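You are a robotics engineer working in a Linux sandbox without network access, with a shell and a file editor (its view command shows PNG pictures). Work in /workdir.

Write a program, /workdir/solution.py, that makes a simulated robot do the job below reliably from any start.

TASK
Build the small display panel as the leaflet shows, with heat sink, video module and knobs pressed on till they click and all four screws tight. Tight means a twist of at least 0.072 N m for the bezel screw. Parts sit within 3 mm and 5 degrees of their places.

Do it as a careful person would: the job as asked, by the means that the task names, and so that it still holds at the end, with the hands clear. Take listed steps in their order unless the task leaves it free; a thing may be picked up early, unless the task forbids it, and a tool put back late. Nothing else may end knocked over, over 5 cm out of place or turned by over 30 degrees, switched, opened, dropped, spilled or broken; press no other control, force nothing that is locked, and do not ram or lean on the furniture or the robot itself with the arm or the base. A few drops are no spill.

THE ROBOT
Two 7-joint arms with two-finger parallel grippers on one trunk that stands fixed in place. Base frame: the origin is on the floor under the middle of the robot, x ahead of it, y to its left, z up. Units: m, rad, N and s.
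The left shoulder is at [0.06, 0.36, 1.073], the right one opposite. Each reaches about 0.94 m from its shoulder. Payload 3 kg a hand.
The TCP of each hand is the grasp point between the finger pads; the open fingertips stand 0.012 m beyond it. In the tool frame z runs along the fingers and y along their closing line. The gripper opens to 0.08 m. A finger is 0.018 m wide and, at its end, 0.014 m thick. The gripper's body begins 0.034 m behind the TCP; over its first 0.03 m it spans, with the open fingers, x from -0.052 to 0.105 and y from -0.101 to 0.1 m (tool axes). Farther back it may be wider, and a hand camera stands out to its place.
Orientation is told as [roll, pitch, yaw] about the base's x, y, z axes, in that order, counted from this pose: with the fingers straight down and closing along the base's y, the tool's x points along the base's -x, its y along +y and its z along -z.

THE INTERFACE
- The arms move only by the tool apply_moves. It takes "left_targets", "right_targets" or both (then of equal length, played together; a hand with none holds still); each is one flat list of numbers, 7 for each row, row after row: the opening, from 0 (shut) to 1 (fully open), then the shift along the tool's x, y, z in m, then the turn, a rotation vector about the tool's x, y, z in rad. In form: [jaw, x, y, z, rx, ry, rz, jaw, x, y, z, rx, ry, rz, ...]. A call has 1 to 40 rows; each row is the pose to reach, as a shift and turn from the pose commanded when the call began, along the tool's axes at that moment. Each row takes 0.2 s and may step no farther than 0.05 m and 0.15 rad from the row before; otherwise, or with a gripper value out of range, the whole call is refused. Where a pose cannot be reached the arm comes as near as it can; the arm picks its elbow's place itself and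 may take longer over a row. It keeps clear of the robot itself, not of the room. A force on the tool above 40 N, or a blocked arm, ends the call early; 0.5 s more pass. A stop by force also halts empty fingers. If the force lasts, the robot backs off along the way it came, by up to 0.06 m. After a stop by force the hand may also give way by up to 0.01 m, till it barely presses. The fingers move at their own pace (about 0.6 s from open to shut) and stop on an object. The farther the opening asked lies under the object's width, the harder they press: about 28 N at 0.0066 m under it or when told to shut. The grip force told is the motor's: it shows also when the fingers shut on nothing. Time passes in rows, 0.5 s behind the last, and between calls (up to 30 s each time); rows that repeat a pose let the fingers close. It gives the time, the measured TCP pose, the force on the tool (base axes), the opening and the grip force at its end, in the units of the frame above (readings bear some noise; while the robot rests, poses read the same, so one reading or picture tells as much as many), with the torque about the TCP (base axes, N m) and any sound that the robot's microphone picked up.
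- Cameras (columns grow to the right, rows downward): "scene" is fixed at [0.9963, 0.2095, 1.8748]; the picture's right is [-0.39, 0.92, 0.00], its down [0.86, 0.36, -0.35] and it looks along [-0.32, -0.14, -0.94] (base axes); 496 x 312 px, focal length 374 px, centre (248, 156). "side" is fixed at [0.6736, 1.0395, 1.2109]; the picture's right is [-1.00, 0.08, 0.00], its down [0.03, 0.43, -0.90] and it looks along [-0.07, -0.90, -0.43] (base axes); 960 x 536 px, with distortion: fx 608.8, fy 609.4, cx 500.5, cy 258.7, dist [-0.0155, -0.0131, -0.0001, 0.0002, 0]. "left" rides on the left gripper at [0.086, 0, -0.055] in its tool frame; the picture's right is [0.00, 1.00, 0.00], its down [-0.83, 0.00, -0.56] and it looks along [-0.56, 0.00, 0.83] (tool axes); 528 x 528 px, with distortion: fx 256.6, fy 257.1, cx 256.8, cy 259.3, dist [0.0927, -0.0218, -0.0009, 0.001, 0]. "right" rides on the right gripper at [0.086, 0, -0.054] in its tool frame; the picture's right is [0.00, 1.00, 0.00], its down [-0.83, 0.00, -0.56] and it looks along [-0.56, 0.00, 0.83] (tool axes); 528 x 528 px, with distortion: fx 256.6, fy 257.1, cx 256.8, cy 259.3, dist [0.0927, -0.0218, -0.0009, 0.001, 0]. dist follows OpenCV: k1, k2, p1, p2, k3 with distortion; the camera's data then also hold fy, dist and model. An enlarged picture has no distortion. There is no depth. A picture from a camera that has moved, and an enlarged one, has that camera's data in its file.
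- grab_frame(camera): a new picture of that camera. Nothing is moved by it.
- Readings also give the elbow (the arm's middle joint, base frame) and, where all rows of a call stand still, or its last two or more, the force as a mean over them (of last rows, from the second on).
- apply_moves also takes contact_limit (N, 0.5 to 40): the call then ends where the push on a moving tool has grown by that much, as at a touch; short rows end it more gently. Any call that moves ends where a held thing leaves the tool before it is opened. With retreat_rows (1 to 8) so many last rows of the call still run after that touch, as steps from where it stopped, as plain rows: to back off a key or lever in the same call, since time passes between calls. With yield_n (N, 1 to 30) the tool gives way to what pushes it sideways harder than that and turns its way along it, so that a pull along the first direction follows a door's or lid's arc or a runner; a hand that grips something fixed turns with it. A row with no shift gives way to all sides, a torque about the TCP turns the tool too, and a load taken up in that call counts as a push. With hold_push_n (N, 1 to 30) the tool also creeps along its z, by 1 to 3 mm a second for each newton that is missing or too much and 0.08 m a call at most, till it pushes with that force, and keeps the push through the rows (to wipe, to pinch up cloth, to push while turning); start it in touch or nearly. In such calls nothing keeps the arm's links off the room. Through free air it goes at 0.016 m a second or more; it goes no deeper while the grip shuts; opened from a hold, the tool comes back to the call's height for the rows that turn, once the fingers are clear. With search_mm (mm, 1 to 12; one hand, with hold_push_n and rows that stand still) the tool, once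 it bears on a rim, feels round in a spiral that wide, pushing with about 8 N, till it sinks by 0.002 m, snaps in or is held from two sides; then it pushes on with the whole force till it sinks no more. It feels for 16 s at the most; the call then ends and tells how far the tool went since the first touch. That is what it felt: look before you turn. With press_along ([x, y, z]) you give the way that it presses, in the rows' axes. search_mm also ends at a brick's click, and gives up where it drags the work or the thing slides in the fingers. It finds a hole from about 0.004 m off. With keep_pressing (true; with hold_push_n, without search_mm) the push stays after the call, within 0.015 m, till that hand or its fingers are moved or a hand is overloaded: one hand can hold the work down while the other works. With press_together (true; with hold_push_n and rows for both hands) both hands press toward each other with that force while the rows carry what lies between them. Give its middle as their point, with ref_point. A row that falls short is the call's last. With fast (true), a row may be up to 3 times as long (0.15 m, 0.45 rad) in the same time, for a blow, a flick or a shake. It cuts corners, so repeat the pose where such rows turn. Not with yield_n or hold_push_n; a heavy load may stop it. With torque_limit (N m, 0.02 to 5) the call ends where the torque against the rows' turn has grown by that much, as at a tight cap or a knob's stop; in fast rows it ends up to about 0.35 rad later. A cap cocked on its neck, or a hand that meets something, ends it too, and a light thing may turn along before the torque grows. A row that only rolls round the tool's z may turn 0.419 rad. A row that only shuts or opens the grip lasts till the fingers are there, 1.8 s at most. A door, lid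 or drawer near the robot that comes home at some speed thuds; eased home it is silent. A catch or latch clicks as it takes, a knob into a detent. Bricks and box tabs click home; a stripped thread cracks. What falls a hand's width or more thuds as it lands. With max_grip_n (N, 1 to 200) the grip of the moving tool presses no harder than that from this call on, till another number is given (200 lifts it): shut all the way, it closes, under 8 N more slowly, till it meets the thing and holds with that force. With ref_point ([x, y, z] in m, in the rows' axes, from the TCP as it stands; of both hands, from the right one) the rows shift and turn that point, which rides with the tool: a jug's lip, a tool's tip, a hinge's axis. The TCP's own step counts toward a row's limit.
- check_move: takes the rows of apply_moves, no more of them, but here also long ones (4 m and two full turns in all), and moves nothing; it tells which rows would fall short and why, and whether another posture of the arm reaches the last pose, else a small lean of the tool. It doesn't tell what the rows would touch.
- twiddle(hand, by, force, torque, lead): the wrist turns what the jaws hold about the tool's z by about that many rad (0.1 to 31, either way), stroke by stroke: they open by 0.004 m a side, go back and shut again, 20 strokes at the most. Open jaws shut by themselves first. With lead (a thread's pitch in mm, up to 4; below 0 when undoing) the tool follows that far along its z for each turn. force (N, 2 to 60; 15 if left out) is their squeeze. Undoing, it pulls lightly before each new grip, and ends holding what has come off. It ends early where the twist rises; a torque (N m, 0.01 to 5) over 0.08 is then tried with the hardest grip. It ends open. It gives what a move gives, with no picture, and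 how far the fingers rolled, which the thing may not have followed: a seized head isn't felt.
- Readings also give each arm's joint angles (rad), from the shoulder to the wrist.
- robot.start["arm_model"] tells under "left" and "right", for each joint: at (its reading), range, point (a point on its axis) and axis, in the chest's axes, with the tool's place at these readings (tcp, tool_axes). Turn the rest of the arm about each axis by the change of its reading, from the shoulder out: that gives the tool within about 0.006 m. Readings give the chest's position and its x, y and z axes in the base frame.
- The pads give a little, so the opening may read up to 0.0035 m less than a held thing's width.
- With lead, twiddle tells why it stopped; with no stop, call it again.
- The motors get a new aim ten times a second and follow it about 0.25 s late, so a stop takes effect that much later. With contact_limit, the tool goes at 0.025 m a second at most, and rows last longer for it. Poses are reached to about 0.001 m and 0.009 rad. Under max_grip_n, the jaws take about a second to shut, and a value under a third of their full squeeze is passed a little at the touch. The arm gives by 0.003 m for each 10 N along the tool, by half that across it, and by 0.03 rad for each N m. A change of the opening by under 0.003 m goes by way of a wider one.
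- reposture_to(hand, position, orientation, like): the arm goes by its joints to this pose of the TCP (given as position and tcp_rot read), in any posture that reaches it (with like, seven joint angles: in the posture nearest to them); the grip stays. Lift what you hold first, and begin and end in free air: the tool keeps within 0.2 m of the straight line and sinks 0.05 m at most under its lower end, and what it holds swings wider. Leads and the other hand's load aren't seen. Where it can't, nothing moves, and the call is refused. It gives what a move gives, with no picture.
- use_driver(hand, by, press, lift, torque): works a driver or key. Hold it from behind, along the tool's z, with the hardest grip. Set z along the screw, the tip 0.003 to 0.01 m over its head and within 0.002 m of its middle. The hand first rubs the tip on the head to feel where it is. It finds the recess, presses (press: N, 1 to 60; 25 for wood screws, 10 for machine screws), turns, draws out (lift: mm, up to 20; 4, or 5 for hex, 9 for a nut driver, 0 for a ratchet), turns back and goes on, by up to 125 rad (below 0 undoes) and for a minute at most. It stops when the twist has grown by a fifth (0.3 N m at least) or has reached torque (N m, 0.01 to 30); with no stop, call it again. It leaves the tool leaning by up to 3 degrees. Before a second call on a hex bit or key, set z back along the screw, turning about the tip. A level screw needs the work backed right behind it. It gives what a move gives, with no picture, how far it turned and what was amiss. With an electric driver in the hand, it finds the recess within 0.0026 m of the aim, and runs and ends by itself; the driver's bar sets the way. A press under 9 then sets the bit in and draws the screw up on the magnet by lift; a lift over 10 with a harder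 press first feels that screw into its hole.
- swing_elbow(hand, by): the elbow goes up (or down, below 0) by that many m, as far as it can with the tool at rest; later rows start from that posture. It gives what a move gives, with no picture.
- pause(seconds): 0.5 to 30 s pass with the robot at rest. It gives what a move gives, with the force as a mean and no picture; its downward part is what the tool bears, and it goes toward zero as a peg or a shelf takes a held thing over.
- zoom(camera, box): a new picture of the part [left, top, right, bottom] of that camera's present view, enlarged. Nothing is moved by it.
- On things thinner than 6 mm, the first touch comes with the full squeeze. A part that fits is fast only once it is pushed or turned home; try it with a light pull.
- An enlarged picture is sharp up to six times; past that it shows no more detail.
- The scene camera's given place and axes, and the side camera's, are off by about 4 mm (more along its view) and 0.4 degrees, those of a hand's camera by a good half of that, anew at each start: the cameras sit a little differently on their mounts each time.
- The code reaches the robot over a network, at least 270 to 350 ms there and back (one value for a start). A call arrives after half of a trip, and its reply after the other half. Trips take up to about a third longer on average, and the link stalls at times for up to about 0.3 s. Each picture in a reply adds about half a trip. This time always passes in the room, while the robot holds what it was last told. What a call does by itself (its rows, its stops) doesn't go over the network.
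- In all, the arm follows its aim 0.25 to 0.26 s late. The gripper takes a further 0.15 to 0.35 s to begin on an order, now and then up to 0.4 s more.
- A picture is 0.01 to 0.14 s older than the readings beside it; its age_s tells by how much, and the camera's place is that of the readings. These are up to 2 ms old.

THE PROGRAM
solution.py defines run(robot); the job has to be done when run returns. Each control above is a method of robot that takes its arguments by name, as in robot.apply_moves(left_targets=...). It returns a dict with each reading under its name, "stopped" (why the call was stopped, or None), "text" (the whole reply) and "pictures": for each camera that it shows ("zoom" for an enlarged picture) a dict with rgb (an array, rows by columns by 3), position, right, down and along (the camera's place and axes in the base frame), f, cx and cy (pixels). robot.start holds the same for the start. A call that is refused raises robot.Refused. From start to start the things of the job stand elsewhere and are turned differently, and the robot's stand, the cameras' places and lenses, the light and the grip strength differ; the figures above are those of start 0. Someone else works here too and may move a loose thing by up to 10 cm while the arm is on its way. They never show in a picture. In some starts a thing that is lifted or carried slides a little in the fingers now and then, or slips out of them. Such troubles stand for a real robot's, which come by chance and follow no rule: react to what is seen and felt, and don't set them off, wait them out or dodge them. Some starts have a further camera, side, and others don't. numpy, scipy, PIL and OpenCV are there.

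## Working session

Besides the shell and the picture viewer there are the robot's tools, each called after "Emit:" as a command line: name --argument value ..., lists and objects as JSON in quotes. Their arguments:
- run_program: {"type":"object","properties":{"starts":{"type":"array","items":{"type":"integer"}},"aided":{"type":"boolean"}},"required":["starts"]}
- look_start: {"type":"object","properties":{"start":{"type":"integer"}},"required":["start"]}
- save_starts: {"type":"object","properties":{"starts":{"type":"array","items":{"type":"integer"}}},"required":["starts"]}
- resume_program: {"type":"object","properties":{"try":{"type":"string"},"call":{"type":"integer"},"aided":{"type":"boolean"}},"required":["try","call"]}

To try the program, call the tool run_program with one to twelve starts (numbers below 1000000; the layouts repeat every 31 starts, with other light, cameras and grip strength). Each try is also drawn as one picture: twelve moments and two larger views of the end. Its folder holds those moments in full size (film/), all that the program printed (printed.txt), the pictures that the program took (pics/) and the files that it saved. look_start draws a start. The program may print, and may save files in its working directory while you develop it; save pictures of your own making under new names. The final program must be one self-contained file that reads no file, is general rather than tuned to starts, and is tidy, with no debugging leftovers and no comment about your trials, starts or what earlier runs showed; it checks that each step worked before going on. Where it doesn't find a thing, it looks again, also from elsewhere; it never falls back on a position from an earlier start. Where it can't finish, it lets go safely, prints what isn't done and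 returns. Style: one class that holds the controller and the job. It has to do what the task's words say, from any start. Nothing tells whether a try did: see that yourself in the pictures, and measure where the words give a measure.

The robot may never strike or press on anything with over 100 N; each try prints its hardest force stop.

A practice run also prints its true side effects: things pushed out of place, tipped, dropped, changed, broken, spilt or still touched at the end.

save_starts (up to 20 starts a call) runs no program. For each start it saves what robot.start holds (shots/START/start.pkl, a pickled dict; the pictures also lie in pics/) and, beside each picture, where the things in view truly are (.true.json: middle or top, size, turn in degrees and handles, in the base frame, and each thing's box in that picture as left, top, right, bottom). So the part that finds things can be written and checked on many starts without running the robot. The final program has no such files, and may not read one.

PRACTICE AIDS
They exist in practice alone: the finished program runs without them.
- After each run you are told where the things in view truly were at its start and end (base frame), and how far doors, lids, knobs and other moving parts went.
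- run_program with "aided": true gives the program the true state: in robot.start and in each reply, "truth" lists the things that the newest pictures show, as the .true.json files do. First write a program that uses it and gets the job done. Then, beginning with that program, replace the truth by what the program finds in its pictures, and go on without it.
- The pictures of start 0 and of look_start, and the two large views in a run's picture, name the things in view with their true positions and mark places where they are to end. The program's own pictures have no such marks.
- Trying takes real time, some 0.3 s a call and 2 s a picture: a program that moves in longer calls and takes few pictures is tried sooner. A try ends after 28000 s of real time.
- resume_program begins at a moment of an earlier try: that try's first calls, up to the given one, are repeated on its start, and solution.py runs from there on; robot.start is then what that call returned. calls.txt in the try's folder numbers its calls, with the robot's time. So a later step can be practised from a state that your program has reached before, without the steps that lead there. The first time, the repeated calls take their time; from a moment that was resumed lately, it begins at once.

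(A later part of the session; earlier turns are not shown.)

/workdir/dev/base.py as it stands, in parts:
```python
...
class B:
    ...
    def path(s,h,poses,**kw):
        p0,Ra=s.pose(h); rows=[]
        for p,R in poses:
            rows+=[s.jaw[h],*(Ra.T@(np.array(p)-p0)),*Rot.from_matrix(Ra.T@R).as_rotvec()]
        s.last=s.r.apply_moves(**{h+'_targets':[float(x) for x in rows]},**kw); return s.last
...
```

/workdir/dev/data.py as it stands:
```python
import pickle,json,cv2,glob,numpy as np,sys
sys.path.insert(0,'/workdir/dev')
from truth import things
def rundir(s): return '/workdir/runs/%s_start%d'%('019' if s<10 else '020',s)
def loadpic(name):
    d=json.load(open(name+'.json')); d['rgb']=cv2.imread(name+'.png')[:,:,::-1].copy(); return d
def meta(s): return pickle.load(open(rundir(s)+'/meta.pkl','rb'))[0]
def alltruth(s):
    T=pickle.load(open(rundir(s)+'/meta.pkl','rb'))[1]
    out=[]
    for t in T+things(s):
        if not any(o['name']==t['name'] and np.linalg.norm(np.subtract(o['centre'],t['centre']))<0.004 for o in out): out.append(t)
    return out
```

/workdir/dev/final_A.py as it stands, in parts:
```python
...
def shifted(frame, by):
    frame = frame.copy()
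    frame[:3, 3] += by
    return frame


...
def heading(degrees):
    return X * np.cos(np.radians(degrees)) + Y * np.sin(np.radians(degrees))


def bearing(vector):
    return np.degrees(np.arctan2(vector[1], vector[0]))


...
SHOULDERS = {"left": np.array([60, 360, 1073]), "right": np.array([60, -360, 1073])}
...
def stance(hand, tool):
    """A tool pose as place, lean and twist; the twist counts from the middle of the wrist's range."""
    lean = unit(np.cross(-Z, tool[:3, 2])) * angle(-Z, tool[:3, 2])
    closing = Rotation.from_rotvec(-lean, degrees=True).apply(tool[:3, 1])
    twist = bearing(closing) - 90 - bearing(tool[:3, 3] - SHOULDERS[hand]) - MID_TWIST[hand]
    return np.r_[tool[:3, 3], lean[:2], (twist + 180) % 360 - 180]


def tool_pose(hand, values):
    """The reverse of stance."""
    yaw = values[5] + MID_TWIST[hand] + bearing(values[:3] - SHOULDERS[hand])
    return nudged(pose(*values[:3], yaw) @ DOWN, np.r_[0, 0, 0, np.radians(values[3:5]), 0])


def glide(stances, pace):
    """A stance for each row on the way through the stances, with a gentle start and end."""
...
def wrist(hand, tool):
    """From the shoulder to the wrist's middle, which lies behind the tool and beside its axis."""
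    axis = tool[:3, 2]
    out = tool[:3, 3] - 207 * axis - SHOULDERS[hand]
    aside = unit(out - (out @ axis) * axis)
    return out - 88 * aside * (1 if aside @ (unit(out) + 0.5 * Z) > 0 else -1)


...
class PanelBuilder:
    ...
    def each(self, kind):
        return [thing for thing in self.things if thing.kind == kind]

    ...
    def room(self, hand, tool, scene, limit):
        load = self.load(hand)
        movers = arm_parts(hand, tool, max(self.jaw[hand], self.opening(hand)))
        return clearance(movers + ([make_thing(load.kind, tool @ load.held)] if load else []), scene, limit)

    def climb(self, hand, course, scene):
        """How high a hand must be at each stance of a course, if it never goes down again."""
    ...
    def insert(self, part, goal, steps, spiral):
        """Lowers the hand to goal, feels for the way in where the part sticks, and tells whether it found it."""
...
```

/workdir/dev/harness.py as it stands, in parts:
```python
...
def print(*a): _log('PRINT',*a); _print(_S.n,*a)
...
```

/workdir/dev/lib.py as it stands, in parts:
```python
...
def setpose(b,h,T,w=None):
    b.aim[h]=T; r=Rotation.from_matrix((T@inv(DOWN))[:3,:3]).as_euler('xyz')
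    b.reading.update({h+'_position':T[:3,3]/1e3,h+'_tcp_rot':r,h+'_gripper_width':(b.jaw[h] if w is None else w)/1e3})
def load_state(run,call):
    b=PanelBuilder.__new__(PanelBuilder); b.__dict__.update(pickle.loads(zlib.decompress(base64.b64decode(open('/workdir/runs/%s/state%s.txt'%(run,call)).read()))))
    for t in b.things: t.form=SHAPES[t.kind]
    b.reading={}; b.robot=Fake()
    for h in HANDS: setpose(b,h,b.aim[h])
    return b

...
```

Emit:
run_program --starts '[175,152,153,154,155,156,157,158,159,160,161,162]'

```text
start 175: the program ran to its end; ended at 1852 s after 921 calls; force stops 0; side effects: none; picture: runs/045_start175/film.png
truly, at the start (base frame, m): main board middle [0.669, 0.449, 0.758], turned -88.0 degrees; round speaker middle [0.691, -0.185, 0.758], turned 165.0 degrees; display module middle [0.748, 0.453, 0.758], turned -88.0 degrees; panel bezel middle [0.906, 0.409, 0.762], turned -84.0 degrees; heat sink middle [0.849, -0.416, 0.746], turned 41.0 degrees; video module middle [0.609, -0.328, 0.748], turned 21.0 degrees; bezel screw middle [0.693, -0.062, 0.748], turned 108.0 degrees; bezel screw middle [0.654, -0.068, 0.748], turned 42.0 degrees; bezel screw middle [0.701, 0.101, 0.748], turned -15.0 degrees; bezel screw middle [0.626, -0.373, 0.748], turned -97.0 degrees; control knob middle [0.649, 0.055, 0.749], turned -96.0 degrees; control knob middle [0.692, -0.434, 0.749], turned 133.0 degrees; display rest middle [0.709, 0.451, 0.746], turned -88.0 degrees; small parts board middle [0.705, -0.24, 0.745], turned -90.0 degrees; cross screwdriver middle [0.833, -0.204, 0.755], turned -85.0 degrees; panel housing middle [0.795, 0.09, 0.784], turned -90.0 degrees
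truly, at the end (base frame, m): main board middle [0.795, 0.112, 0.768], turned -90.0 degrees; round speaker middle [0.794, 0.039, 0.765], turned 120.0 degrees; display module middle [0.795, 0.091, 0.789], turned -90.0 degrees; panel bezel middle [0.795, 0.09, 0.797], turned -90.0 degrees; heat sink middle [0.795, 0.13, 0.774], turned 0.0 degrees; video module middle [0.795, 0.089, 0.772], turned 90.0 degrees; bezel screw middle [0.837, 0.199, 0.797], turned 48.0 degrees; bezel screw middle [0.753, -0.018, 0.797], turned -30.0 degrees; bezel screw middle [0.837, -0.019, 0.797], turned -66.0 degrees; bezel screw middle [0.753, 0.2, 0.797], turned 77.0 degrees; control knob middle [0.795, 0.188, 0.811], turned -119.0 degrees; control knob middle [0.795, -0.008, 0.811], turned 144.0 degrees; display rest middle [0.709, 0.451, 0.746], turned -88.0 degrees; small parts board middle [0.705, -0.24, 0.745], turned -90.0 degrees
truly, parts that move: way bar (green end pushed in: it drives in; red: o slides from -5 (shut) to 5 (open) mm: 5 at the start, 5 to 5 on the way, 5 at the end; electric cross screwdriver shaft turns from 0 (shut) to 360 (open) degrees: 0 at the start, -10783.4 to 0 on the way, -10783.4 at the end
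419 Setback: the screw has moved
423 Setback: the screw is not where it was
652 Setback: the screw has moved
742 Setback: the bit does not land in the screw
921 The panel is built.
921 END pictures 256 real 2884 cpu 476

start 152: the program ran to its end; ended at 1127 s after 590 calls; force stops 0; side effects: none; picture: runs/045_start152/film.png
truly, at the start (base frame, m): main board middle [0.49, 0.447, 0.758], turned -89.0 degrees; round speaker middle [0.536, -0.071, 0.747], turned 167.0 degrees; display module middle [0.57, 0.448, 0.758], turned -89.0 degrees; panel bezel middle [0.746, 0.383, 0.762], turned -91.0 degrees; heat sink middle [0.495, 0.028, 0.746], turned -147.0 degrees; video module middle [0.615, -0.115, 0.748], turned 72.0 degrees; bezel screw middle [0.552, 0.032, 0.748], turned 23.0 degrees; bezel screw middle [0.548, -0.407, 0.748], turned -135.0 degrees; bezel screw middle [0.458, -0.241, 0.748], turned 114.0 degrees; bezel screw middle [0.617, -0.409, 0.748], turned 61.0 degrees; control knob middle [0.451, -0.345, 0.749], turned -8.0 degrees; control knob middle [0.505, -0.251, 0.76], turned -90.0 degrees; small parts board middle [0.555, -0.24, 0.745], turned -90.0 degrees; display rest middle [0.53, 0.448, 0.746], turned -89.0 degrees; panel housing middle [0.645, 0.09, 0.784], turned -90.0 degrees; electric cross screwdriver middle [0.806, -0.205, 0.899], turned -109.0 degrees
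truly, at the end (base frame, m): main board middle [0.645, 0.113, 0.768], turned -90.0 degrees; round speaker middle [0.645, 0.04, 0.765], turned 172.0 degrees; display module middle [0.645, 0.091, 0.789], turned -90.0 degrees; panel bezel middle [0.645, 0.091, 0.797], turned -90.0 degrees; heat sink middle [0.645, 0.131, 0.774], turned -90.0 degrees; video module middle [0.645, 0.09, 0.772], turned 90.0 degrees; bezel screw middle [0.688, 0.2, 0.797], turned -159.0 degrees; bezel screw middle [0.604, 0.2, 0.797], turned -165.0 degrees; bezel screw middle [0.687, -0.018, 0.797], turned 84.0 degrees; bezel screw middle [0.603, -0.018, 0.797], turned 106.0 degrees; control knob middle [0.645, 0.189, 0.811], turned 28.0 degrees; control knob middle [0.645, -0.007, 0.811], turned -77.0 degrees; display rest middle [0.53, 0.448, 0.746], turned -89.0 degrees; bezel rest middle [0.746, 0.383, 0.749], turned -91.0 degrees; electric cross screwdriver middle [0.805, -0.205, 0.899], turned -110.0 degrees; small parts board middle [0.555, -0.24, 0.745], turned -90.0 degrees
truly, parts that move: way bar (green end pushed in: it drives in; red: o slides from -5 (shut) to 5 (open) mm: 5 at the start, 5 to 5 on the way, 5 at the end; electric cross screwdriver shaft turns from 0 (shut) to 360 (open) degrees: 0 at the start, -7925.8 to 0 on the way, -7925.8 at the end
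590 The panel is built.
590 END pictures 145 real 1956 cpu 257

start 153: the program ran to its end; ended at 2372 s after 1117 calls; force stops 0; side effects: none; picture: runs/045_start153/film.png
truly, at the start (base frame, m): main board middle [0.6, 0.435, 0.758], turned -84.0 degrees; round speaker middle [0.713, -0.179, 0.758], turned 133.0 degrees; display module middle [0.679, 0.444, 0.758], turned -84.0 degrees; panel bezel middle [0.833, 0.469, 0.762], turned -103.0 degrees; heat sink middle [0.832, -0.082, 0.746], turned 163.0 degrees; video module middle [0.537, -0.274, 0.747], turned 178.0 degrees; bezel screw middle [0.554, -0.323, 0.748], turned 128.0 degrees; bezel screw middle [0.78, -0.384, 0.748], turned -64.0 degrees; bezel screw middle [0.562, -0.371, 0.748], turned 147.0 degrees; bezel screw middle [0.612, -0.099, 0.748], turned -116.0 degrees; control knob middle [0.603, 0.061, 0.749], turned -51.0 degrees; control knob middle [0.554, -0.423, 0.749], turned 114.0 degrees; display rest middle [0.64, 0.44, 0.746], turned -84.0 degrees; small parts board middle [0.655, -0.24, 0.745], turned -90.0 degrees; panel housing middle [0.745, 0.09, 0.784], turned -90.0 degrees; bezel rest middle [0.833, 0.469, 0.749], turned -103.0 degrees
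truly, at the end (base frame, m): main board middle [0.745, 0.112, 0.768], turned -90.0 degrees; round speaker middle [0.745, 0.04, 0.765], turned 161.0 degrees; display module middle [0.745, 0.091, 0.789], turned -90.0 degrees; panel bezel middle [0.745, 0.09, 0.797], turned -90.0 degrees; heat sink middle [0.745, 0.13, 0.774], turned 0.0 degrees; video module middle [0.745, 0.089, 0.772], turned 89.0 degrees; bezel screw middle [0.787, -0.019, 0.797], turned 95.0 degrees; bezel screw middle [0.703, -0.019, 0.797], turned -100.0 degrees; bezel screw middle [0.703, 0.199, 0.797], turned 131.0 degrees; bezel screw middle [0.787, 0.199, 0.797], turned 163.0 degrees; control knob middle [0.745, 0.188, 0.811], turned -78.0 degrees; control knob middle [0.745, -0.008, 0.811], turned 154.0 degrees; display rest middle [0.64, 0.44, 0.746], turned -84.0 degrees; bezel rest middle [0.833, 0.469, 0.749], turned -103.0 degrees; small parts board middle [0.655, -0.24, 0.745], turned -90.0 degrees
truly, parts that move: way bar (green end pushed in: it drives in; red: o slides from -5 (shut) to 5 (open) mm: 5 at the start, 5 to 5 on the way, 5 at the end; electric cross screwdriver shaft turns from 0 (shut) to 360 (open) degrees: 0 at the start, -7944.4 to 0 on the way, -7944.4 at the end
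329 Setback: the screw slipped out of the fingers
698 Setback: the screw slipped out of the fingers
732 Setback: the screw is not where it was
1117 The panel is built.
1117 END pictures 326 real 3828 cpu 1104

start 154: the program ran to its end; ended at 1194 s after 622 calls; force stops 0; side effects: none; picture: runs/045_start154/film.png
truly, at the start (base frame, m): main board middle [0.512, 0.437, 0.758], turned -82.0 degrees; round speaker middle [0.599, -0.147, 0.758], turned 38.0 degrees; display module middle [0.591, 0.448, 0.758], turned -82.0 degrees; panel bezel middle [0.739, 0.453, 0.762], turned -93.0 degrees; heat sink middle [0.507, -0.015, 0.746], turned -80.0 degrees; video module middle [0.666, -0.395, 0.747], turned 144.0 degrees; bezel screw middle [0.807, -0.001, 0.748], turned -174.0 degrees; bezel screw middle [0.709, -0.068, 0.748], turned -154.0 degrees; bezel screw middle [0.472, -0.338, 0.748], turned -164.0 degrees; bezel screw middle [0.475, 0.067, 0.748], turned -88.0 degrees; control knob middle [0.532, -0.202, 0.76], turned -115.0 degrees; control knob middle [0.62, -0.092, 0.76], turned 94.0 degrees; electric cross screwdriver middle [0.789, -0.172, 0.899], turned -81.0 degrees; way bar (green end pushed in: it drives in; red: o middle [0.784, -0.172, 0.848], slid to 0.005 (shut -0.005, open 0.005); display rest middle [0.551, 0.443, 0.746], turned -82.0 degrees; panel housing middle [0.645, 0.14, 0.784], turned -90.0 degrees
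truly, at the end (base frame, m): main board middle [0.644, 0.161, 0.768], turned -90.0 degrees; round speaker middle [0.645, 0.088, 0.765], turned 45.0 degrees; display module middle [0.644, 0.139, 0.789], turned -90.0 degrees; panel bezel middle [0.644, 0.139, 0.797], turned -90.0 degrees; heat sink middle [0.644, 0.179, 0.774], turned 0.0 degrees; video module middle [0.644, 0.138, 0.772], turned -90.0 degrees; bezel screw middle [0.603, 0.249, 0.797], turned 148.0 degrees; bezel screw middle [0.686, 0.031, 0.797], turned 124.0 degrees; bezel screw middle [0.602, 0.031, 0.797], turned 143.0 degrees; bezel screw middle [0.687, 0.249, 0.797], turned -136.0 degrees; control knob middle [0.645, 0.238, 0.811], turned -86.0 degrees; control knob middle [0.644, 0.042, 0.811], turned 92.0 degrees; display rest middle [0.551, 0.443, 0.746], turned -82.0 degrees; bezel rest middle [0.739, 0.453, 0.749], turned -93.0 degrees; balancer cover middle [0.725, -0.86, 0.753], turned -90.0 degrees
truly, parts that move: way bar (green end pushed in: it drives in; red: o slides from -5 (shut) to 5 (open) mm: 5 at the start, 5 to 5 on the way, 5 at the end; electric cross screwdriver shaft turns from 0 (shut) to 360 (open) degrees: 0 at the start, -8833.7 to 0 on the way, -8833.7 at the end
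622 The panel is built.
622 END pictures 150 real 1730 cpu 159

start 155: the program ran to its end; ended at 1190 s after 634 calls; force stops 0; side effects: none; picture: runs/045_start155/film.png
truly, at the start (base frame, m): main board middle [0.611, 0.381, 0.758], turned -98.0 degrees; round speaker middle [0.551, -0.069, 0.747], turned -165.0 degrees; display module middle [0.69, 0.37, 0.758], turned -98.0 degrees; panel bezel middle [0.83, 0.459, 0.762], turned -84.0 degrees; heat sink middle [0.561, -0.269, 0.752], turned -49.0 degrees; video module middle [0.631, -0.03, 0.747], turned -123.0 degrees; bezel screw middle [0.701, -0.425, 0.748], turned -65.0 degrees; bezel screw middle [0.557, 0.06, 0.748], turned 27.0 degrees; bezel screw middle [0.73, -0.394, 0.748], turned -153.0 degrees; bezel screw middle [0.554, -0.379, 0.748], turned 143.0 degrees; control knob middle [0.693, -0.285, 0.76], turned 97.0 degrees; control knob middle [0.628, -0.463, 0.749], turned -59.0 degrees; display rest middle [0.65, 0.376, 0.746], turned -98.0 degrees; small parts board middle [0.656, -0.224, 0.745], turned -83.0 degrees; panel housing middle [0.745, 0.09, 0.784], turned -90.0 degrees; electric cross screwdriver middle [0.863, -0.252, 0.899], turned -71.0 degrees
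truly, at the end (base frame, m): main board middle [0.745, 0.113, 0.768], turned -90.0 degrees; round speaker middle [0.745, 0.039, 0.765], turned -162.0 degrees; display module middle [0.745, 0.091, 0.789], turned -90.0 degrees; panel bezel middle [0.745, 0.091, 0.797], turned -90.0 degrees; heat sink middle [0.745, 0.131, 0.774], turned 0.0 degrees; video module middle [0.746, 0.09, 0.772], turned -90.0 degrees; bezel screw middle [0.703, 0.199, 0.797], turned -129.0 degrees; bezel screw middle [0.787, 0.199, 0.797], turned -39.0 degrees; bezel screw middle [0.787, -0.019, 0.797], turned 144.0 degrees; bezel screw middle [0.703, -0.019, 0.797], turned 102.0 degrees; control knob middle [0.745, -0.008, 0.811], turned 125.0 degrees; control knob middle [0.745, 0.188, 0.811], turned -48.0 degrees; display rest middle [0.65, 0.376, 0.746], turned -98.0 degrees; bezel rest middle [0.83, 0.459, 0.749], turned -84.0 degrees; electric cross screwdriver middle [0.866, -0.255, 0.899], turned -72.0 degrees; way bar (green end pushed in: it drives in; red: o middle [0.86, -0.256, 0.848], slid to 0.005 (shut -0.005, open 0.005)
truly, parts that move: way bar (green end pushed in: it drives in; red: o slides from -5 (shut) to 5 (open) mm: 5 at the start, 5 to 5 on the way, 5 at the end; electric cross screwdriver shaft turns from 0 (shut) to 360 (open) degrees: 0 at the start, -10706.5 to 0 on the way, -10706.5 at the end
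133 Setback: the sink slipped out of the fingers
588 Setback: the knob slipped out of the fingers
634 The panel is built.
634 END pictures 158 real 1865 cpu 187

start 156: the program ran to its end; ended at 1104 s after 575 calls; force stops 0; side effects: none; picture: runs/045_start156/film.png
truly, at the start (base frame, m): main board middle [0.597, 0.409, 0.758], turned -89.0 degrees; round speaker middle [0.674, -0.082, 0.747], turned -19.0 degrees; display module middle [0.677, 0.41, 0.758], turned -89.0 degrees; panel bezel middle [0.818, 0.398, 0.762], turned -100.0 degrees; heat sink middle [0.607, 0.062, 0.746], turned 113.0 degrees; video module middle [0.639, -0.442, 0.747], turned 77.0 degrees; bezel screw middle [0.541, -0.187, 0.748], turned 76.0 degrees; bezel screw middle [0.65, 0.045, 0.748], turned -165.0 degrees; bezel screw middle [0.549, -0.007, 0.748], turned 162.0 degrees; bezel screw middle [0.678, -0.379, 0.748], turned -24.0 degrees; control knob middle [0.604, -0.222, 0.76], turned -43.0 degrees; control knob middle [0.614, -0.043, 0.749], turned 24.0 degrees; display rest middle [0.637, 0.409, 0.746], turned -89.0 degrees; small parts board middle [0.655, -0.24, 0.745], turned -90.0 degrees; bezel rest middle [0.818, 0.398, 0.749], turned -100.0 degrees; panel housing middle [0.745, 0.09, 0.784], turned -90.0 degrees
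truly, at the end (base frame, m): main board middle [0.745, 0.112, 0.768], turned -90.0 degrees; round speaker middle [0.744, 0.039, 0.765], turned 24.0 degrees; display module middle [0.745, 0.09, 0.789], turned -91.0 degrees; panel bezel middle [0.745, 0.09, 0.797], turned -90.0 degrees; heat sink middle [0.745, 0.13, 0.774], turned 179.0 degrees; video module middle [0.745, 0.089, 0.772], turned 90.0 degrees; bezel screw middle [0.702, -0.019, 0.797], turned 11.0 degrees; bezel screw middle [0.788, 0.199, 0.797], turned 52.0 degrees; bezel screw middle [0.786, -0.019, 0.797], turned 43.0 degrees; bezel screw middle [0.704, 0.199, 0.797], turned -100.0 degrees; control knob middle [0.744, -0.008, 0.811], turned -22.0 degrees; control knob middle [0.745, 0.188, 0.811], turned 75.0 degrees; display rest middle [0.637, 0.409, 0.746], turned -89.0 degrees; bezel rest middle [0.818, 0.398, 0.749], turned -100.0 degrees; small parts board middle [0.655, -0.24, 0.745], turned -90.0 degrees
truly, parts that move: way bar (green end pushed in: it drives in; red: o slides from -5 (shut) to 5 (open) mm: 5 at the start, 5 to 5 on the way, 5 at the end; electric cross screwdriver shaft turns from 0 (shut) to 360 (open) degrees: 0 at the start, -8149 to 0 on the way, -8149 at the end
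575 The panel is built.
575 END pictures 144 real 1742 cpu 163

start 157: the program ran to its end; ended at 1142 s after 598 calls; force stops 0; side effects: none; picture: runs/045_start157/film.png
truly, at the start (base frame, m): main board middle [0.56, 0.25, 0.758], turned -96.0 degrees; round speaker middle [0.511, -0.254, 0.747], turned 87.0 degrees; display module middle [0.639, 0.242, 0.758], turned -96.0 degrees; panel bezel middle [0.803, 0.295, 0.762], turned -100.0 degrees; heat sink middle [0.577, -0.22, 0.746], turned -115.0 degrees; video module middle [0.512, -0.546, 0.747], turned -161.0 degrees; bezel screw middle [0.52, -0.069, 0.748], turned 70.0 degrees; bezel screw middle [0.536, -0.148, 0.748], turned 48.0 degrees; bezel screw middle [0.592, -0.093, 0.748], turned 96.0 degrees; bezel screw middle [0.481, -0.385, 0.748], turned 177.0 degrees; control knob middle [0.666, -0.299, 0.76], turned -18.0 degrees; control knob middle [0.716, -0.531, 0.749], turned -173.0 degrees; small parts board middle [0.605, -0.39, 0.745], turned -90.0 degrees; panel housing middle [0.695, -0.06, 0.784], turned -90.0 degrees; cross screwdriver middle [0.736, -0.338, 0.755], turned -89.0 degrees; display rest middle [0.599, 0.246, 0.746], turned -96.0 degrees
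truly, at the end (base frame, m): main board middle [0.695, -0.037, 0.768], turned -90.0 degrees; round speaker middle [0.695, -0.11, 0.765], turned 118.0 degrees; display module middle [0.695, -0.06, 0.789], turned -90.0 degrees; panel bezel middle [0.695, -0.059, 0.797], turned -90.0 degrees; heat sink middle [0.695, -0.019, 0.774], turned -91.0 degrees; video module middle [0.695, -0.06, 0.772], turned -90.0 degrees; bezel screw middle [0.653, -0.168, 0.797], turned -20.0 degrees; bezel screw middle [0.738, 0.049, 0.797], turned 3.0 degrees; bezel screw middle [0.737, -0.169, 0.797], turned 80.0 degrees; bezel screw middle [0.654, 0.05, 0.797], turned 134.0 degrees; control knob middle [0.695, -0.158, 0.811], turned -7.0 degrees; control knob middle [0.696, 0.038, 0.811], turned -125.0 degrees; small parts board middle [0.605, -0.39, 0.745], turned -90.0 degrees; electric cross screwdriver middle [0.832, -0.34, 0.899], turned -74.0 degrees; way bar (green end pushed in: it drives in; red: o middle [0.827, -0.342, 0.849], slid to 0.005 (shut -0.005, open 0.005); cross screwdriver middle [0.736, -0.338, 0.755], turned -89.0 degrees
truly, parts that move: way bar (green end pushed in: it drives in; red: o slides from -5 (shut) to 5 (open) mm: 5 at the start, 5 to 5 on the way, 5 at the end; electric cross screwdriver shaft turns from 0 (shut) to 360 (open) degrees: 0 at the start, -8159.6 to 0 on the way, -8159.6 at the end
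598 The panel is built.
598 END pictures 147 real 1681 cpu 141

start 158: the program ran to its end; ended at 1178 s after 598 calls; force stops 0; side effects: none; picture: runs/045_start158/film.png
truly, at the start (base frame, m): main board middle [0.613, 0.341, 0.758], turned -90.0 degrees; round speaker middle [0.595, -0.355, 0.758], turned 18.0 degrees; display module middle [0.693, 0.341, 0.758], turned -90.0 degrees; panel bezel middle [0.82, 0.359, 0.762], turned -84.0 degrees; heat sink middle [0.571, 0.026, 0.746], turned -56.0 degrees; video module middle [0.552, -0.17, 0.747], turned -40.0 degrees; bezel screw middle [0.616, 0.017, 0.748], turned 72.0 degrees; bezel screw middle [0.567, -0.024, 0.748], turned 70.0 degrees; bezel screw middle [0.748, -0.463, 0.748], turned -149.0 degrees; bezel screw middle [0.775, -0.477, 0.748], turned 172.0 degrees; control knob middle [0.661, -0.314, 0.76], turned -80.0 degrees; control knob middle [0.666, -0.129, 0.749], turned 167.0 degrees; electric cross screwdriver middle [0.901, -0.297, 0.899], turned -74.0 degrees; small parts board middle [0.655, -0.29, 0.745], turned -90.0 degrees; cross screwdriver middle [0.799, -0.269, 0.755], turned -97.0 degrees; display rest middle [0.653, 0.341, 0.746], turned -90.0 degrees
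truly, at the end (base frame, m): main board middle [0.745, 0.062, 0.768], turned -90.0 degrees; round speaker middle [0.745, -0.011, 0.765], turned 45.0 degrees; display module middle [0.745, 0.039, 0.789], turned -90.0 degrees; panel bezel middle [0.745, 0.04, 0.797], turned -90.0 degrees; heat sink middle [0.745, 0.08, 0.774], turned -90.0 degrees; video module middle [0.745, 0.039, 0.772], turned -90.0 degrees; bezel screw middle [0.788, 0.149, 0.797], turned -44.0 degrees; bezel screw middle [0.787, -0.069, 0.797], turned -6.0 degrees; bezel screw middle [0.703, -0.069, 0.797], turned -177.0 degrees; bezel screw middle [0.704, 0.149, 0.797], turned 120.0 degrees; control knob middle [0.746, 0.138, 0.811], turned -82.0 degrees; control knob middle [0.745, -0.058, 0.811], turned 178.0 degrees; display rest middle [0.653, 0.341, 0.746], turned -90.0 degrees; small parts board middle [0.655, -0.29, 0.745], turned -90.0 degrees; bezel rest middle [0.82, 0.359, 0.749], turned -84.0 degrees; electric cross screwdriver middle [0.902, -0.296, 0.899], turned -75.0 degrees
truly, parts that move: way bar (green end pushed in: it drives in; red: o slides from -5 (shut) to 5 (open) mm: 5 at the start, 5 to 5 on the way, 5 at the end; electric cross screwdriver shaft turns from 0 (shut) to 360 (open) degrees: 0 at the start, -7978.8 to 0 on the way, -7978.8 at the end
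598 The panel is built.
598 END pictures 147 real 1792 cpu 151

start 159: the program ran to its end; ended at 1048 s after 523 calls; force stops 0; side effects: dp drivers power is still touched; picture: runs/045_start159/film.png
truly, at the start (base frame, m): main board middle [0.628, 0.363, 0.758], turned -91.0 degrees; round speaker middle [0.552, -0.465, 0.747], turned 169.0 degrees; display module middle [0.708, 0.361, 0.758], turned -91.0 degrees; panel bezel middle [0.85, 0.314, 0.762], turned -87.0 degrees; heat sink middle [0.865, -0.038, 0.746], turned -167.0 degrees; video module middle [0.619, -0.124, 0.747], turned -140.0 degrees; bezel screw middle [0.546, -0.166, 0.748], turned 114.0 degrees; bezel screw middle [0.572, -0.105, 0.748], turned 83.0 degrees; bezel screw middle [0.815, -0.493, 0.748], turned 45.0 degrees; bezel screw middle [0.538, -0.07, 0.748], turned -116.0 degrees; control knob middle [0.544, -0.309, 0.749], turned -84.0 degrees; control knob middle [0.699, -0.407, 0.76], turned -16.0 degrees; panel housing middle [0.745, -0.01, 0.784], turned -90.0 degrees; display rest middle [0.668, 0.362, 0.746], turned -91.0 degrees; small parts board middle [0.655, -0.34, 0.745], turned -90.0 degrees; cross screwdriver middle [0.831, -0.284, 0.755], turned -99.0 degrees
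truly, at the end (base frame, m): main board middle [0.745, 0.012, 0.768], turned -90.0 degrees; round speaker middle [0.745, -0.061, 0.765], turned -144.0 degrees; display module middle [0.745, -0.01, 0.789], turned -90.0 degrees; panel bezel middle [0.745, -0.009, 0.797], turned -90.0 degrees; heat sink middle [0.745, 0.03, 0.774], turned -90.0 degrees; video module middle [0.745, -0.011, 0.772], turned -89.0 degrees; bezel screw middle [0.787, 0.099, 0.797], turned 58.0 degrees; bezel screw middle [0.786, -0.119, 0.797], turned 19.0 degrees; bezel screw middle [0.703, 0.1, 0.797], turned 21.0 degrees; bezel screw middle [0.702, -0.118, 0.797], turned -170.0 degrees; control knob middle [0.544, -0.309, 0.749], turned -84.0 degrees; control knob middle [0.699, -0.407, 0.76], turned -16.0 degrees; electric cross screwdriver middle [0.787, 0.1, 0.971], turned -32.0 degrees; way bar (green end pushed in: it drives in; red: o middle [0.785, 0.096, 0.921], slid to 0.005 (shut -0.005, open 0.005); electric cross screwdriver shaft middle [0.787, 0.1, 0.867], turned to -7874.0 degrees (shut 0.0, open 360.0); panel housing middle [0.745, -0.009, 0.784], turned -90.0 degrees
truly, parts that move: way bar (green end pushed in: it drives in; red: o slides from -5 (shut) to 5 (open) mm: 5 at the start, 5 to 5 on the way, 5 at the end; electric cross screwdriver shaft turns from 0 (shut) to 360 (open) degrees: 0 at the start, -7874 to 0 on the way, -7874 at the end
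523 Setback: the right hand has no clear way
523 Setback: the right hand has no clear way
523 Setback: the right hand has no clear way
523 Setback: the right hand has no clear way
523 Setback: the right hand has no clear way
523 Setback: the right hand has no clear way
523 Setback: the right hand has no clear way
523 Setback: the right hand has no clear way
523 Setback: the right hand has no clear way
523 Setback: the right hand has no clear way
523 Setback: the right hand has no clear way
523 Setback: the right hand has no clear way
523 Setback: the right hand has no clear way
523 Setback: the right hand has no clear way
523 Setback: the right hand has no clear way
523 Setback: the right hand has no clear way
523 Setback: the right hand has no clear way
523 Setback: the right hand has no clear way
523 Setback: the right hand has no clear way
523 Setback: the right hand has no clear way
523 Setback: the right hand has no clear way
523 Setback: the right hand has no clear way
523 Setback: the right hand has no clear way
523 Setback: the right hand has no clear way
523 GAVE UP 
523 Setback: the right hand has no clear way
523 Setback: the right hand has no clear way
523 Setback: the right hand has no clear way
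523 GAVE UP 
523 Not done: put the driver back, fit knob 1, fit knob 2, clear the hands
523 END pictures 130 real 1702 cpu 204

start 160: the program ran to its end; ended at 1653 s after 730 calls; force stops 0; side effects: none; picture: runs/045_start160/film.png
truly, at the start (base frame, m): main board middle [0.608, 0.364, 0.758], turned -86.0 degrees; round speaker middle [0.607, -0.407, 0.755], turned 150.0 degrees; display module middle [0.687, 0.371, 0.758], turned -86.0 degrees; panel bezel middle [0.869, 0.407, 0.762], turned -78.0 degrees; heat sink middle [0.566, -0.059, 0.746], turned -129.0 degrees; video module middle [0.631, -0.172, 0.748], turned 91.0 degrees; bezel screw middle [0.566, 0.081, 0.748], turned -99.0 degrees; bezel screw middle [0.736, -0.149, 0.743], turned 98.0 degrees; bezel screw middle [0.559, -0.227, 0.748], turned 64.0 degrees; bezel screw middle [0.653, -0.063, 0.748], turned 145.0 degrees; control knob middle [0.659, -0.272, 0.76], turned 165.0 degrees; control knob middle [0.57, -0.481, 0.749], turned 155.0 degrees; small parts board middle [0.655, -0.29, 0.745], turned -90.0 degrees; panel housing middle [0.745, 0.04, 0.784], turned -90.0 degrees; display rest middle [0.648, 0.367, 0.746], turned -86.0 degrees; electric cross screwdriver middle [0.893, -0.276, 0.899], turned -104.0 degrees
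truly, at the end (base frame, m): main board middle [0.746, 0.062, 0.768], turned -90.0 degrees; round speaker middle [0.746, -0.011, 0.765], turned 154.0 degrees; display module middle [0.746, 0.04, 0.789], turned -90.0 degrees; panel bezel middle [0.745, 0.04, 0.797], turned -90.0 degrees; heat sink middle [0.746, 0.08, 0.774], turned -91.0 degrees; video module middle [0.746, 0.039, 0.772], turned 90.0 degrees; bezel screw middle [0.787, 0.149, 0.797], turned 135.0 degrees; bezel screw middle [0.703, 0.149, 0.797], turned 164.0 degrees; bezel screw middle [0.703, -0.069, 0.797], turned 58.0 degrees; bezel screw middle [0.787, -0.069, 0.797], turned 144.0 degrees; control knob middle [0.745, -0.058, 0.811], turned -168.0 degrees; control knob middle [0.745, 0.138, 0.811], turned 178.0 degrees; display rest middle [0.647, 0.367, 0.746], turned -86.0 degrees; small parts board middle [0.655, -0.29, 0.745], turned -90.0 degrees; electric cross screwdriver middle [0.89, -0.274, 0.899], turned -102.0 degrees; cross screwdriver middle [0.78, -0.314, 0.755], turned -93.0 degrees
truly, parts that move: way bar (green end pushed in: it drives in; red: o slides from -5 (shut) to 5 (open) mm: 5 at the start, 5 to 5 on the way, 5 at the end; electric cross screwdriver shaft turns from 0 (shut) to 360 (open) degrees: 0 at the start, -16039.2 to 0 on the way, -16039.2 at the end
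320 Setback: the fingers met something at the screw
572 Setback: the bit does not land in the screw
730 The panel is built.
730 END pictures 171 real 2897 cpu 437

start 161: the program ran to its end; ended at 1305 s after 647 calls; force stops 0; side effects: none; picture: runs/045_start161/film.png
truly, at the start (base frame, m): main board middle [0.618, 0.405, 0.758], turned -92.0 degrees; round speaker middle [0.621, 0.026, 0.747], turned 40.0 degrees; display module middle [0.698, 0.402, 0.758], turned -92.0 degrees; panel bezel middle [0.837, 0.467, 0.762], turned -87.0 degrees; heat sink middle [0.856, -0.091, 0.746], turned 136.0 degrees; video module middle [0.613, -0.047, 0.747], turned 108.0 degrees; bezel screw middle [0.574, -0.105, 0.748], turned 145.0 degrees; bezel screw middle [0.73, -0.424, 0.748], turned -131.0 degrees; bezel screw middle [0.663, -0.467, 0.748], turned -21.0 degrees; bezel screw middle [0.764, -0.284, 0.748], turned 92.0 degrees; control knob middle [0.895, 0.086, 0.749], turned -35.0 degrees; control knob middle [0.733, -0.115, 0.749], turned 166.0 degrees; small parts board middle [0.655, -0.24, 0.745], turned -90.0 degrees; display rest middle [0.658, 0.403, 0.746], turned -92.0 degrees; panel housing middle [0.745, 0.09, 0.784], turned -90.0 degrees; cross screwdriver middle [0.838, -0.252, 0.755], turned -109.0 degrees
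truly, at the end (base frame, m): main board middle [0.746, 0.113, 0.768], turned -90.0 degrees; round speaker middle [0.745, 0.04, 0.765], turned -13.0 degrees; display module middle [0.745, 0.091, 0.789], turned -90.0 degrees; panel bezel middle [0.745, 0.09, 0.797], turned -90.0 degrees; heat sink middle [0.746, 0.131, 0.774], turned 179.0 degrees; video module middle [0.746, 0.09, 0.772], turned 90.0 degrees; bezel screw middle [0.787, 0.2, 0.797], turned 114.0 degrees; bezel screw middle [0.703, -0.018, 0.797], turned -176.0 degrees; bezel screw middle [0.703, 0.2, 0.797], turned -81.0 degrees; bezel screw middle [0.787, -0.018, 0.797], turned 24.0 degrees; control knob middle [0.745, 0.189, 0.811], turned 61.0 degrees; control knob middle [0.745, -0.007, 0.811], turned 174.0 degrees; display rest middle [0.658, 0.403, 0.746], turned -92.0 degrees; bezel rest middle [0.837, 0.467, 0.749], turned -87.0 degrees; small parts board middle [0.655, -0.24, 0.745], turned -90.0 degrees
truly, parts that move: way bar (green end pushed in: it drives in; red: o slides from -5 (shut) to 5 (open) mm: 5 at the start, 5 to 5 on the way, 5 at the end; electric cross screwdriver shaft turns from 0 (shut) to 360 (open) degrees: 0 at the start, -7912.3 to 0 on the way, -7912.3 at the end
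647 The panel is built.
647 END pictures 156 real 1972 cpu 217

start 162: the program ran to its end; ended at 1539 s after 732 calls; force stops 0; side effects: none; picture: runs/045_start162/film.png
truly, at the start (base frame, m): main board middle [0.643, 0.404, 0.758], turned -85.0 degrees; round speaker middle [0.678, -0.107, 0.747], turned 62.0 degrees; display module middle [0.722, 0.411, 0.758], turned -85.0 degrees; panel bezel middle [0.861, 0.404, 0.762], turned -82.0 degrees; heat sink middle [0.607, 0.077, 0.746], turned -106.0 degrees; video module middle [0.753, -0.24, 0.753], turned -90.0 degrees; bezel screw middle [0.686, 0.085, 0.748], turned -11.0 degrees; bezel screw middle [0.603, -0.313, 0.748], turned -4.0 degrees; bezel screw middle [0.759, -0.379, 0.748], turned 22.0 degrees; bezel screw middle [0.709, -0.399, 0.748], turned -117.0 degrees; control knob middle [0.655, 0.022, 0.749], turned -177.0 degrees; control knob middle [0.85, -0.099, 0.749], turned 177.0 degrees; small parts board middle [0.705, -0.24, 0.745], turned -90.0 degrees; display rest middle [0.682, 0.407, 0.746], turned -85.0 degrees; panel housing middle [0.795, 0.09, 0.784], turned -90.0 degrees
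truly, at the end (base frame, m): main board middle [0.796, 0.113, 0.768], turned -90.0 degrees; round speaker middle [0.796, 0.04, 0.765], turned 69.0 degrees; display module middle [0.796, 0.09, 0.789], turned -90.0 degrees; panel bezel middle [0.796, 0.091, 0.797], turned -90.0 degrees; heat sink middle [0.796, 0.131, 0.774], turned -90.0 degrees; video module middle [0.796, 0.09, 0.772], turned -90.0 degrees; bezel screw middle [0.837, 0.2, 0.797], turned 180.0 degrees; bezel screw middle [0.754, -0.018, 0.797], turned -30.0 degrees; bezel screw middle [0.838, -0.018, 0.797], turned -65.0 degrees; bezel screw middle [0.753, 0.2, 0.797], turned 28.0 degrees; control knob middle [0.795, 0.189, 0.811], turned 164.0 degrees; control knob middle [0.796, -0.007, 0.811], turned 98.0 degrees; display rest middle [0.682, 0.407, 0.746], turned -85.0 degrees; bezel rest middle [0.861, 0.404, 0.749], turned -82.0 degrees; small parts board middle [0.705, -0.24, 0.745], turned -90.0 degrees
truly, parts that move: way bar (green end pushed in: it drives in; red: o slides from -5 (shut) to 5 (open) mm: 5 at the start, 5 to 5 on the way, 5 at the end; electric cross screwdriver shaft turns from 0 (shut) to 360 (open) degrees: 0 at the start, -8373.9 to 0 on the way, -8373.9 at the end
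386 Setback: the screw slipped out of the fingers
616 Setback: the knob slipped out of the fingers
732 The panel is built.
732 END pictures 189 real 2702 cpu 523
```

```bash
cd /workdir; dev/lg 045_start159 505 523 135 | head -12; echo; dev/lg 045_start160 500 660 125 | grep -v -E 'has_slid' | grep -E 'sight|set_bit|0.15|tighten|OUT' | head -50; ls runs/045_start159 | grep state5
```

```text
 506 1013 has_slid driver True q0.96 e4.4 [2.36 -0.52 -1.49|-0.3 0.8 0.0]  at [ 32. -24. -25.] 
 509 1016 has_slid driver False q0.97 e4.5 [-0.20 -0.15 0.31|-0.0 -0.1 -0.0]  at [ 32. -25. -25.] 
 515 1027 sight q0.91 e6.1 [-0.30 0.60 -0.34|-0.1 -0.6 -17.4] lean 0 screw (-107.9 40.9 38.8 y8.5 t1.1)  
 517 1030    .mv right 2.5 z 1012.0 F [ 0.   0.2 -3.7] w 42.0  r10 touch 
 517 1033 set_bit [-0.4 -0.   3.4] 
 518 1033    .mv right 12 0.15 z 1008.7 F [ 0.   0.4 -0.6] w 42.0  r24 torque 
 521 1042 tighten (True, 'q0.84 e4.3', '(-107.8 40.9 34.8 y96.5 t0.1)', '', '=========', 'saved 521') 
 523 1047 !! stow_driver the right hand has no clear way
 523 1047 !! stow_driver the right hand has no clear way
 523 1047 !! stow_driver the right hand has no clear way
 523 1047 !! stow_driver the right hand has no clear way
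 523 1047 !! stow_driver the right hand has no clear way

 500 1188    .mv right 12 0.15 z 1006.9 F [-0.6  0.3 -1. ] w 42.0  r24 torque 
 503 1197 tighten (True, 'q0.75 e3.4', '(108.4 -41.5 33.9 y94.4 t0.3)', '', '=========', 'saved 503') 
 516 1220 sight q0.90 e6.3 [-0.09 -0.27 -0.77|0.6 -0.3 -4.1] lean 0 screw (108.9 42.8 38.2 y-9.3 t2.9)  
 522 1234 set_bit [-0.4  0.2  2.3] 
 523 1234    .mv right 12 0.15 z 1006.4 F [-0.6  0.6 -0.8] w 42.0  r25 torque 
 526 1243 tighten (True, 'q0.67 e2.6', '(109.1 42.7 33.5 y85.1 t0.4)', '', '=========', 'saved 526') 
 537 1264 sight q0.84 e5.5 [-1.66 -0.90 -0.13|-0.1 0.2 -0.5] lean 0 screw (-107.9 -40.3 37.7 y7.6 t5.6)  
 545 1282 set_bit [0.3 0.  1.7] 
 546 1282    .mv right 12 0.15 z 1008.7 F [ 0.8 -0.9  8.1] w 42.0   
 549 1295 tighten (False, 'q0.47 e0.6', '(-108.0 -40.4 33.3 y85.9 t0.2)', '', '=========', 'saved 549') 
 562 1317 sight q0.94 e6.7 [-0.45 1.90 -0.05|1.1 -0.2 -13.5] lean 0 screw (-107.8 -38.5 37.1 y89.6 t2.2)  
 572 1339 !! tighten the bit does not land in the screw
 589 1365 sight q0.91 e6.0 [-2.19 -4.13 0.31|0.1 0.7 -6.6] lean 0 screw (-110.1 -41.3 38.3 y85.0 t1.8)  
 591 1372 set_bit [0.1 0.3 2.1] 
 592 1372    .mv right 12 0.15 z 1005.2 F [-0.5  1.2 -0.4] w 42.0  r27 torque 
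 595 1381 tighten (True, 'q0.80 e3.7', '(-110.1 -41.3 34.7 y84.4 t0.1)', '', '=========', 'saved 595') 
 606 1401 sight q0.81 e4.8 [-4.13 -5.37 0.61|-0.4 1.2 -14.9] lean 0 screw (-109.3 43.3 38.1 y13.3 t1.5)  
 610 1411 set_bit [ 0.2 -0.3  3.1] 
 611 1411    .mv right 12 0.15 z 1001.1 F [0.5 1.4 8.5] w 41.8   
 614 1426 tighten (False, 'q0.89 e4.7', '(-109.1 43.1 34.3 y87.0 t0.4)', '', '=========', 'saved 614') 
 626 1447 sight q0.90 e5.6 [-3.60 -4.91 6.33|-0.8 0.4 -10.7] lean 0 screw (-109.2 43.2 34.2 y72.3 t1.1)  
 628 1453 set_bit [-0.   0.5  2.2] 
 629 1453    .mv right 12 0.15 z 995.8 F [ 0.4  0.  -0.1] w 42.2  r15 torque 
 632 1461 tighten (True, 'q0.89 e4.8', '(-109.0 43.1 34.1 y96.8 t0.6)', '', '=========', 'saved 632') 
state500.txt
state521.txt
state523.txt
```

```bash
cd /workdir; for s in 175 155; do grep -E -B7 'tighten \(False|!! tighten' runs/045_start$s/log.txt | grep -v -E 'PRINT|!! set|has_slid' | cut -c1-125; done; cat > /tmp/t4.py <<'E'
import sys; sys.path.insert(0,'/workdir/dev')
from lib import *
b=load_state('045_start159',523); d=b.each('driver')[0]; hand=d.hand; setpose(b,hand,b.aim[hand],42)
print(stance(hand,b.aim[hand]), norm(wrist(hand,b.aim[hand])), b.room(hand,b.aim[hand],b.scene(hand),30))
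goal=shifted(b.driver_home@inv(d.held),78*Z); print(stance(hand,goal),norm(wrist(hand,goal)))
scene=b.scene(hand); start,end=stance(hand,b.aim[hand]),stance(hand,goal)
for pull in (0,70,160):
    half=(start+end)/2; half[:3]+=pull*heading(bearing(SHOULDERS[hand]-half[:3]))
    course=np.vstack([start,glide([start,half,end],0.5)])
    there,back=b.climb(hand,course,scene),b.climb(hand,course[::-1],scene)[::-1]
    low,top=np.minimum(there,back),max(there[-1],back[0]); straight=np.maximum(low,np.linspace(there[0],back[-1],len(low)))
    for levels in (low,straight,top+50):
        course[:,2]=levels
        way=[tool_pose(hand,v) for v in glide([start,*course,end],0.55)]+[goal]
        w=[norm(wrist(hand,t)) for t in way]; print(pull,round(low.max()),np.argmax(w),len(w),round(max(w),1),min(b.room(hand,t,scene,1) for t in way))
E
python3 /tmp/t4.py
```

```text
 732 1466 sight q0.91 e6.3 [-0.51 2.03 0.98|0.4 -0.2 -2.4] lean 0 screw (109.3 -41.6 37.8 y-7.2 t1.6)  
 734 1470    .mv right 2.5 z 1014.0 F [-0.1  0.6 -3.6] w 41.9  r6 touch 
 736 1473    .mv right 2.5 z 1012.9 F [-0.6  0.2 -3.1] w 41.9  r6 touch 
 738 1477    .mv right 2.5 z 1014.1 F [-0.5  0.4 -2.3] w 41.9  r6 touch 
 740 1480    .mv right 2.5 z 1011.8 F [ 0.2  0.1 -3.3] w 41.9  r8 touch 
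 742 1484    .mv right 2.5 z 1014.4 F [-0.9  0.9 -2.7] w 41.9  r6 touch 
 742 1486 !! tighten the bit does not land in the screw
[ 785.03   97.76 1024.5    34.68  -21.77  -18.91] 667.941410612683 13.416039001214632
[ 963.82 -307.85 1030.68   22.34  -34.33  -14.91] 719.9345899420196
0 1031 21 22 719.9 1.0
0 1031 22 23 719.9 1.0
0 1031 22 27 726.2 1.0
70 1031 22 23 719.9 1.0
70 1031 22 23 719.9 1.0
70 1031 22 27 726.4 1.0
160 1032 25 26 719.9 1.0
160 1032 25 26 719.9 1.0
160 1032 25 30 726.5 1.0
```

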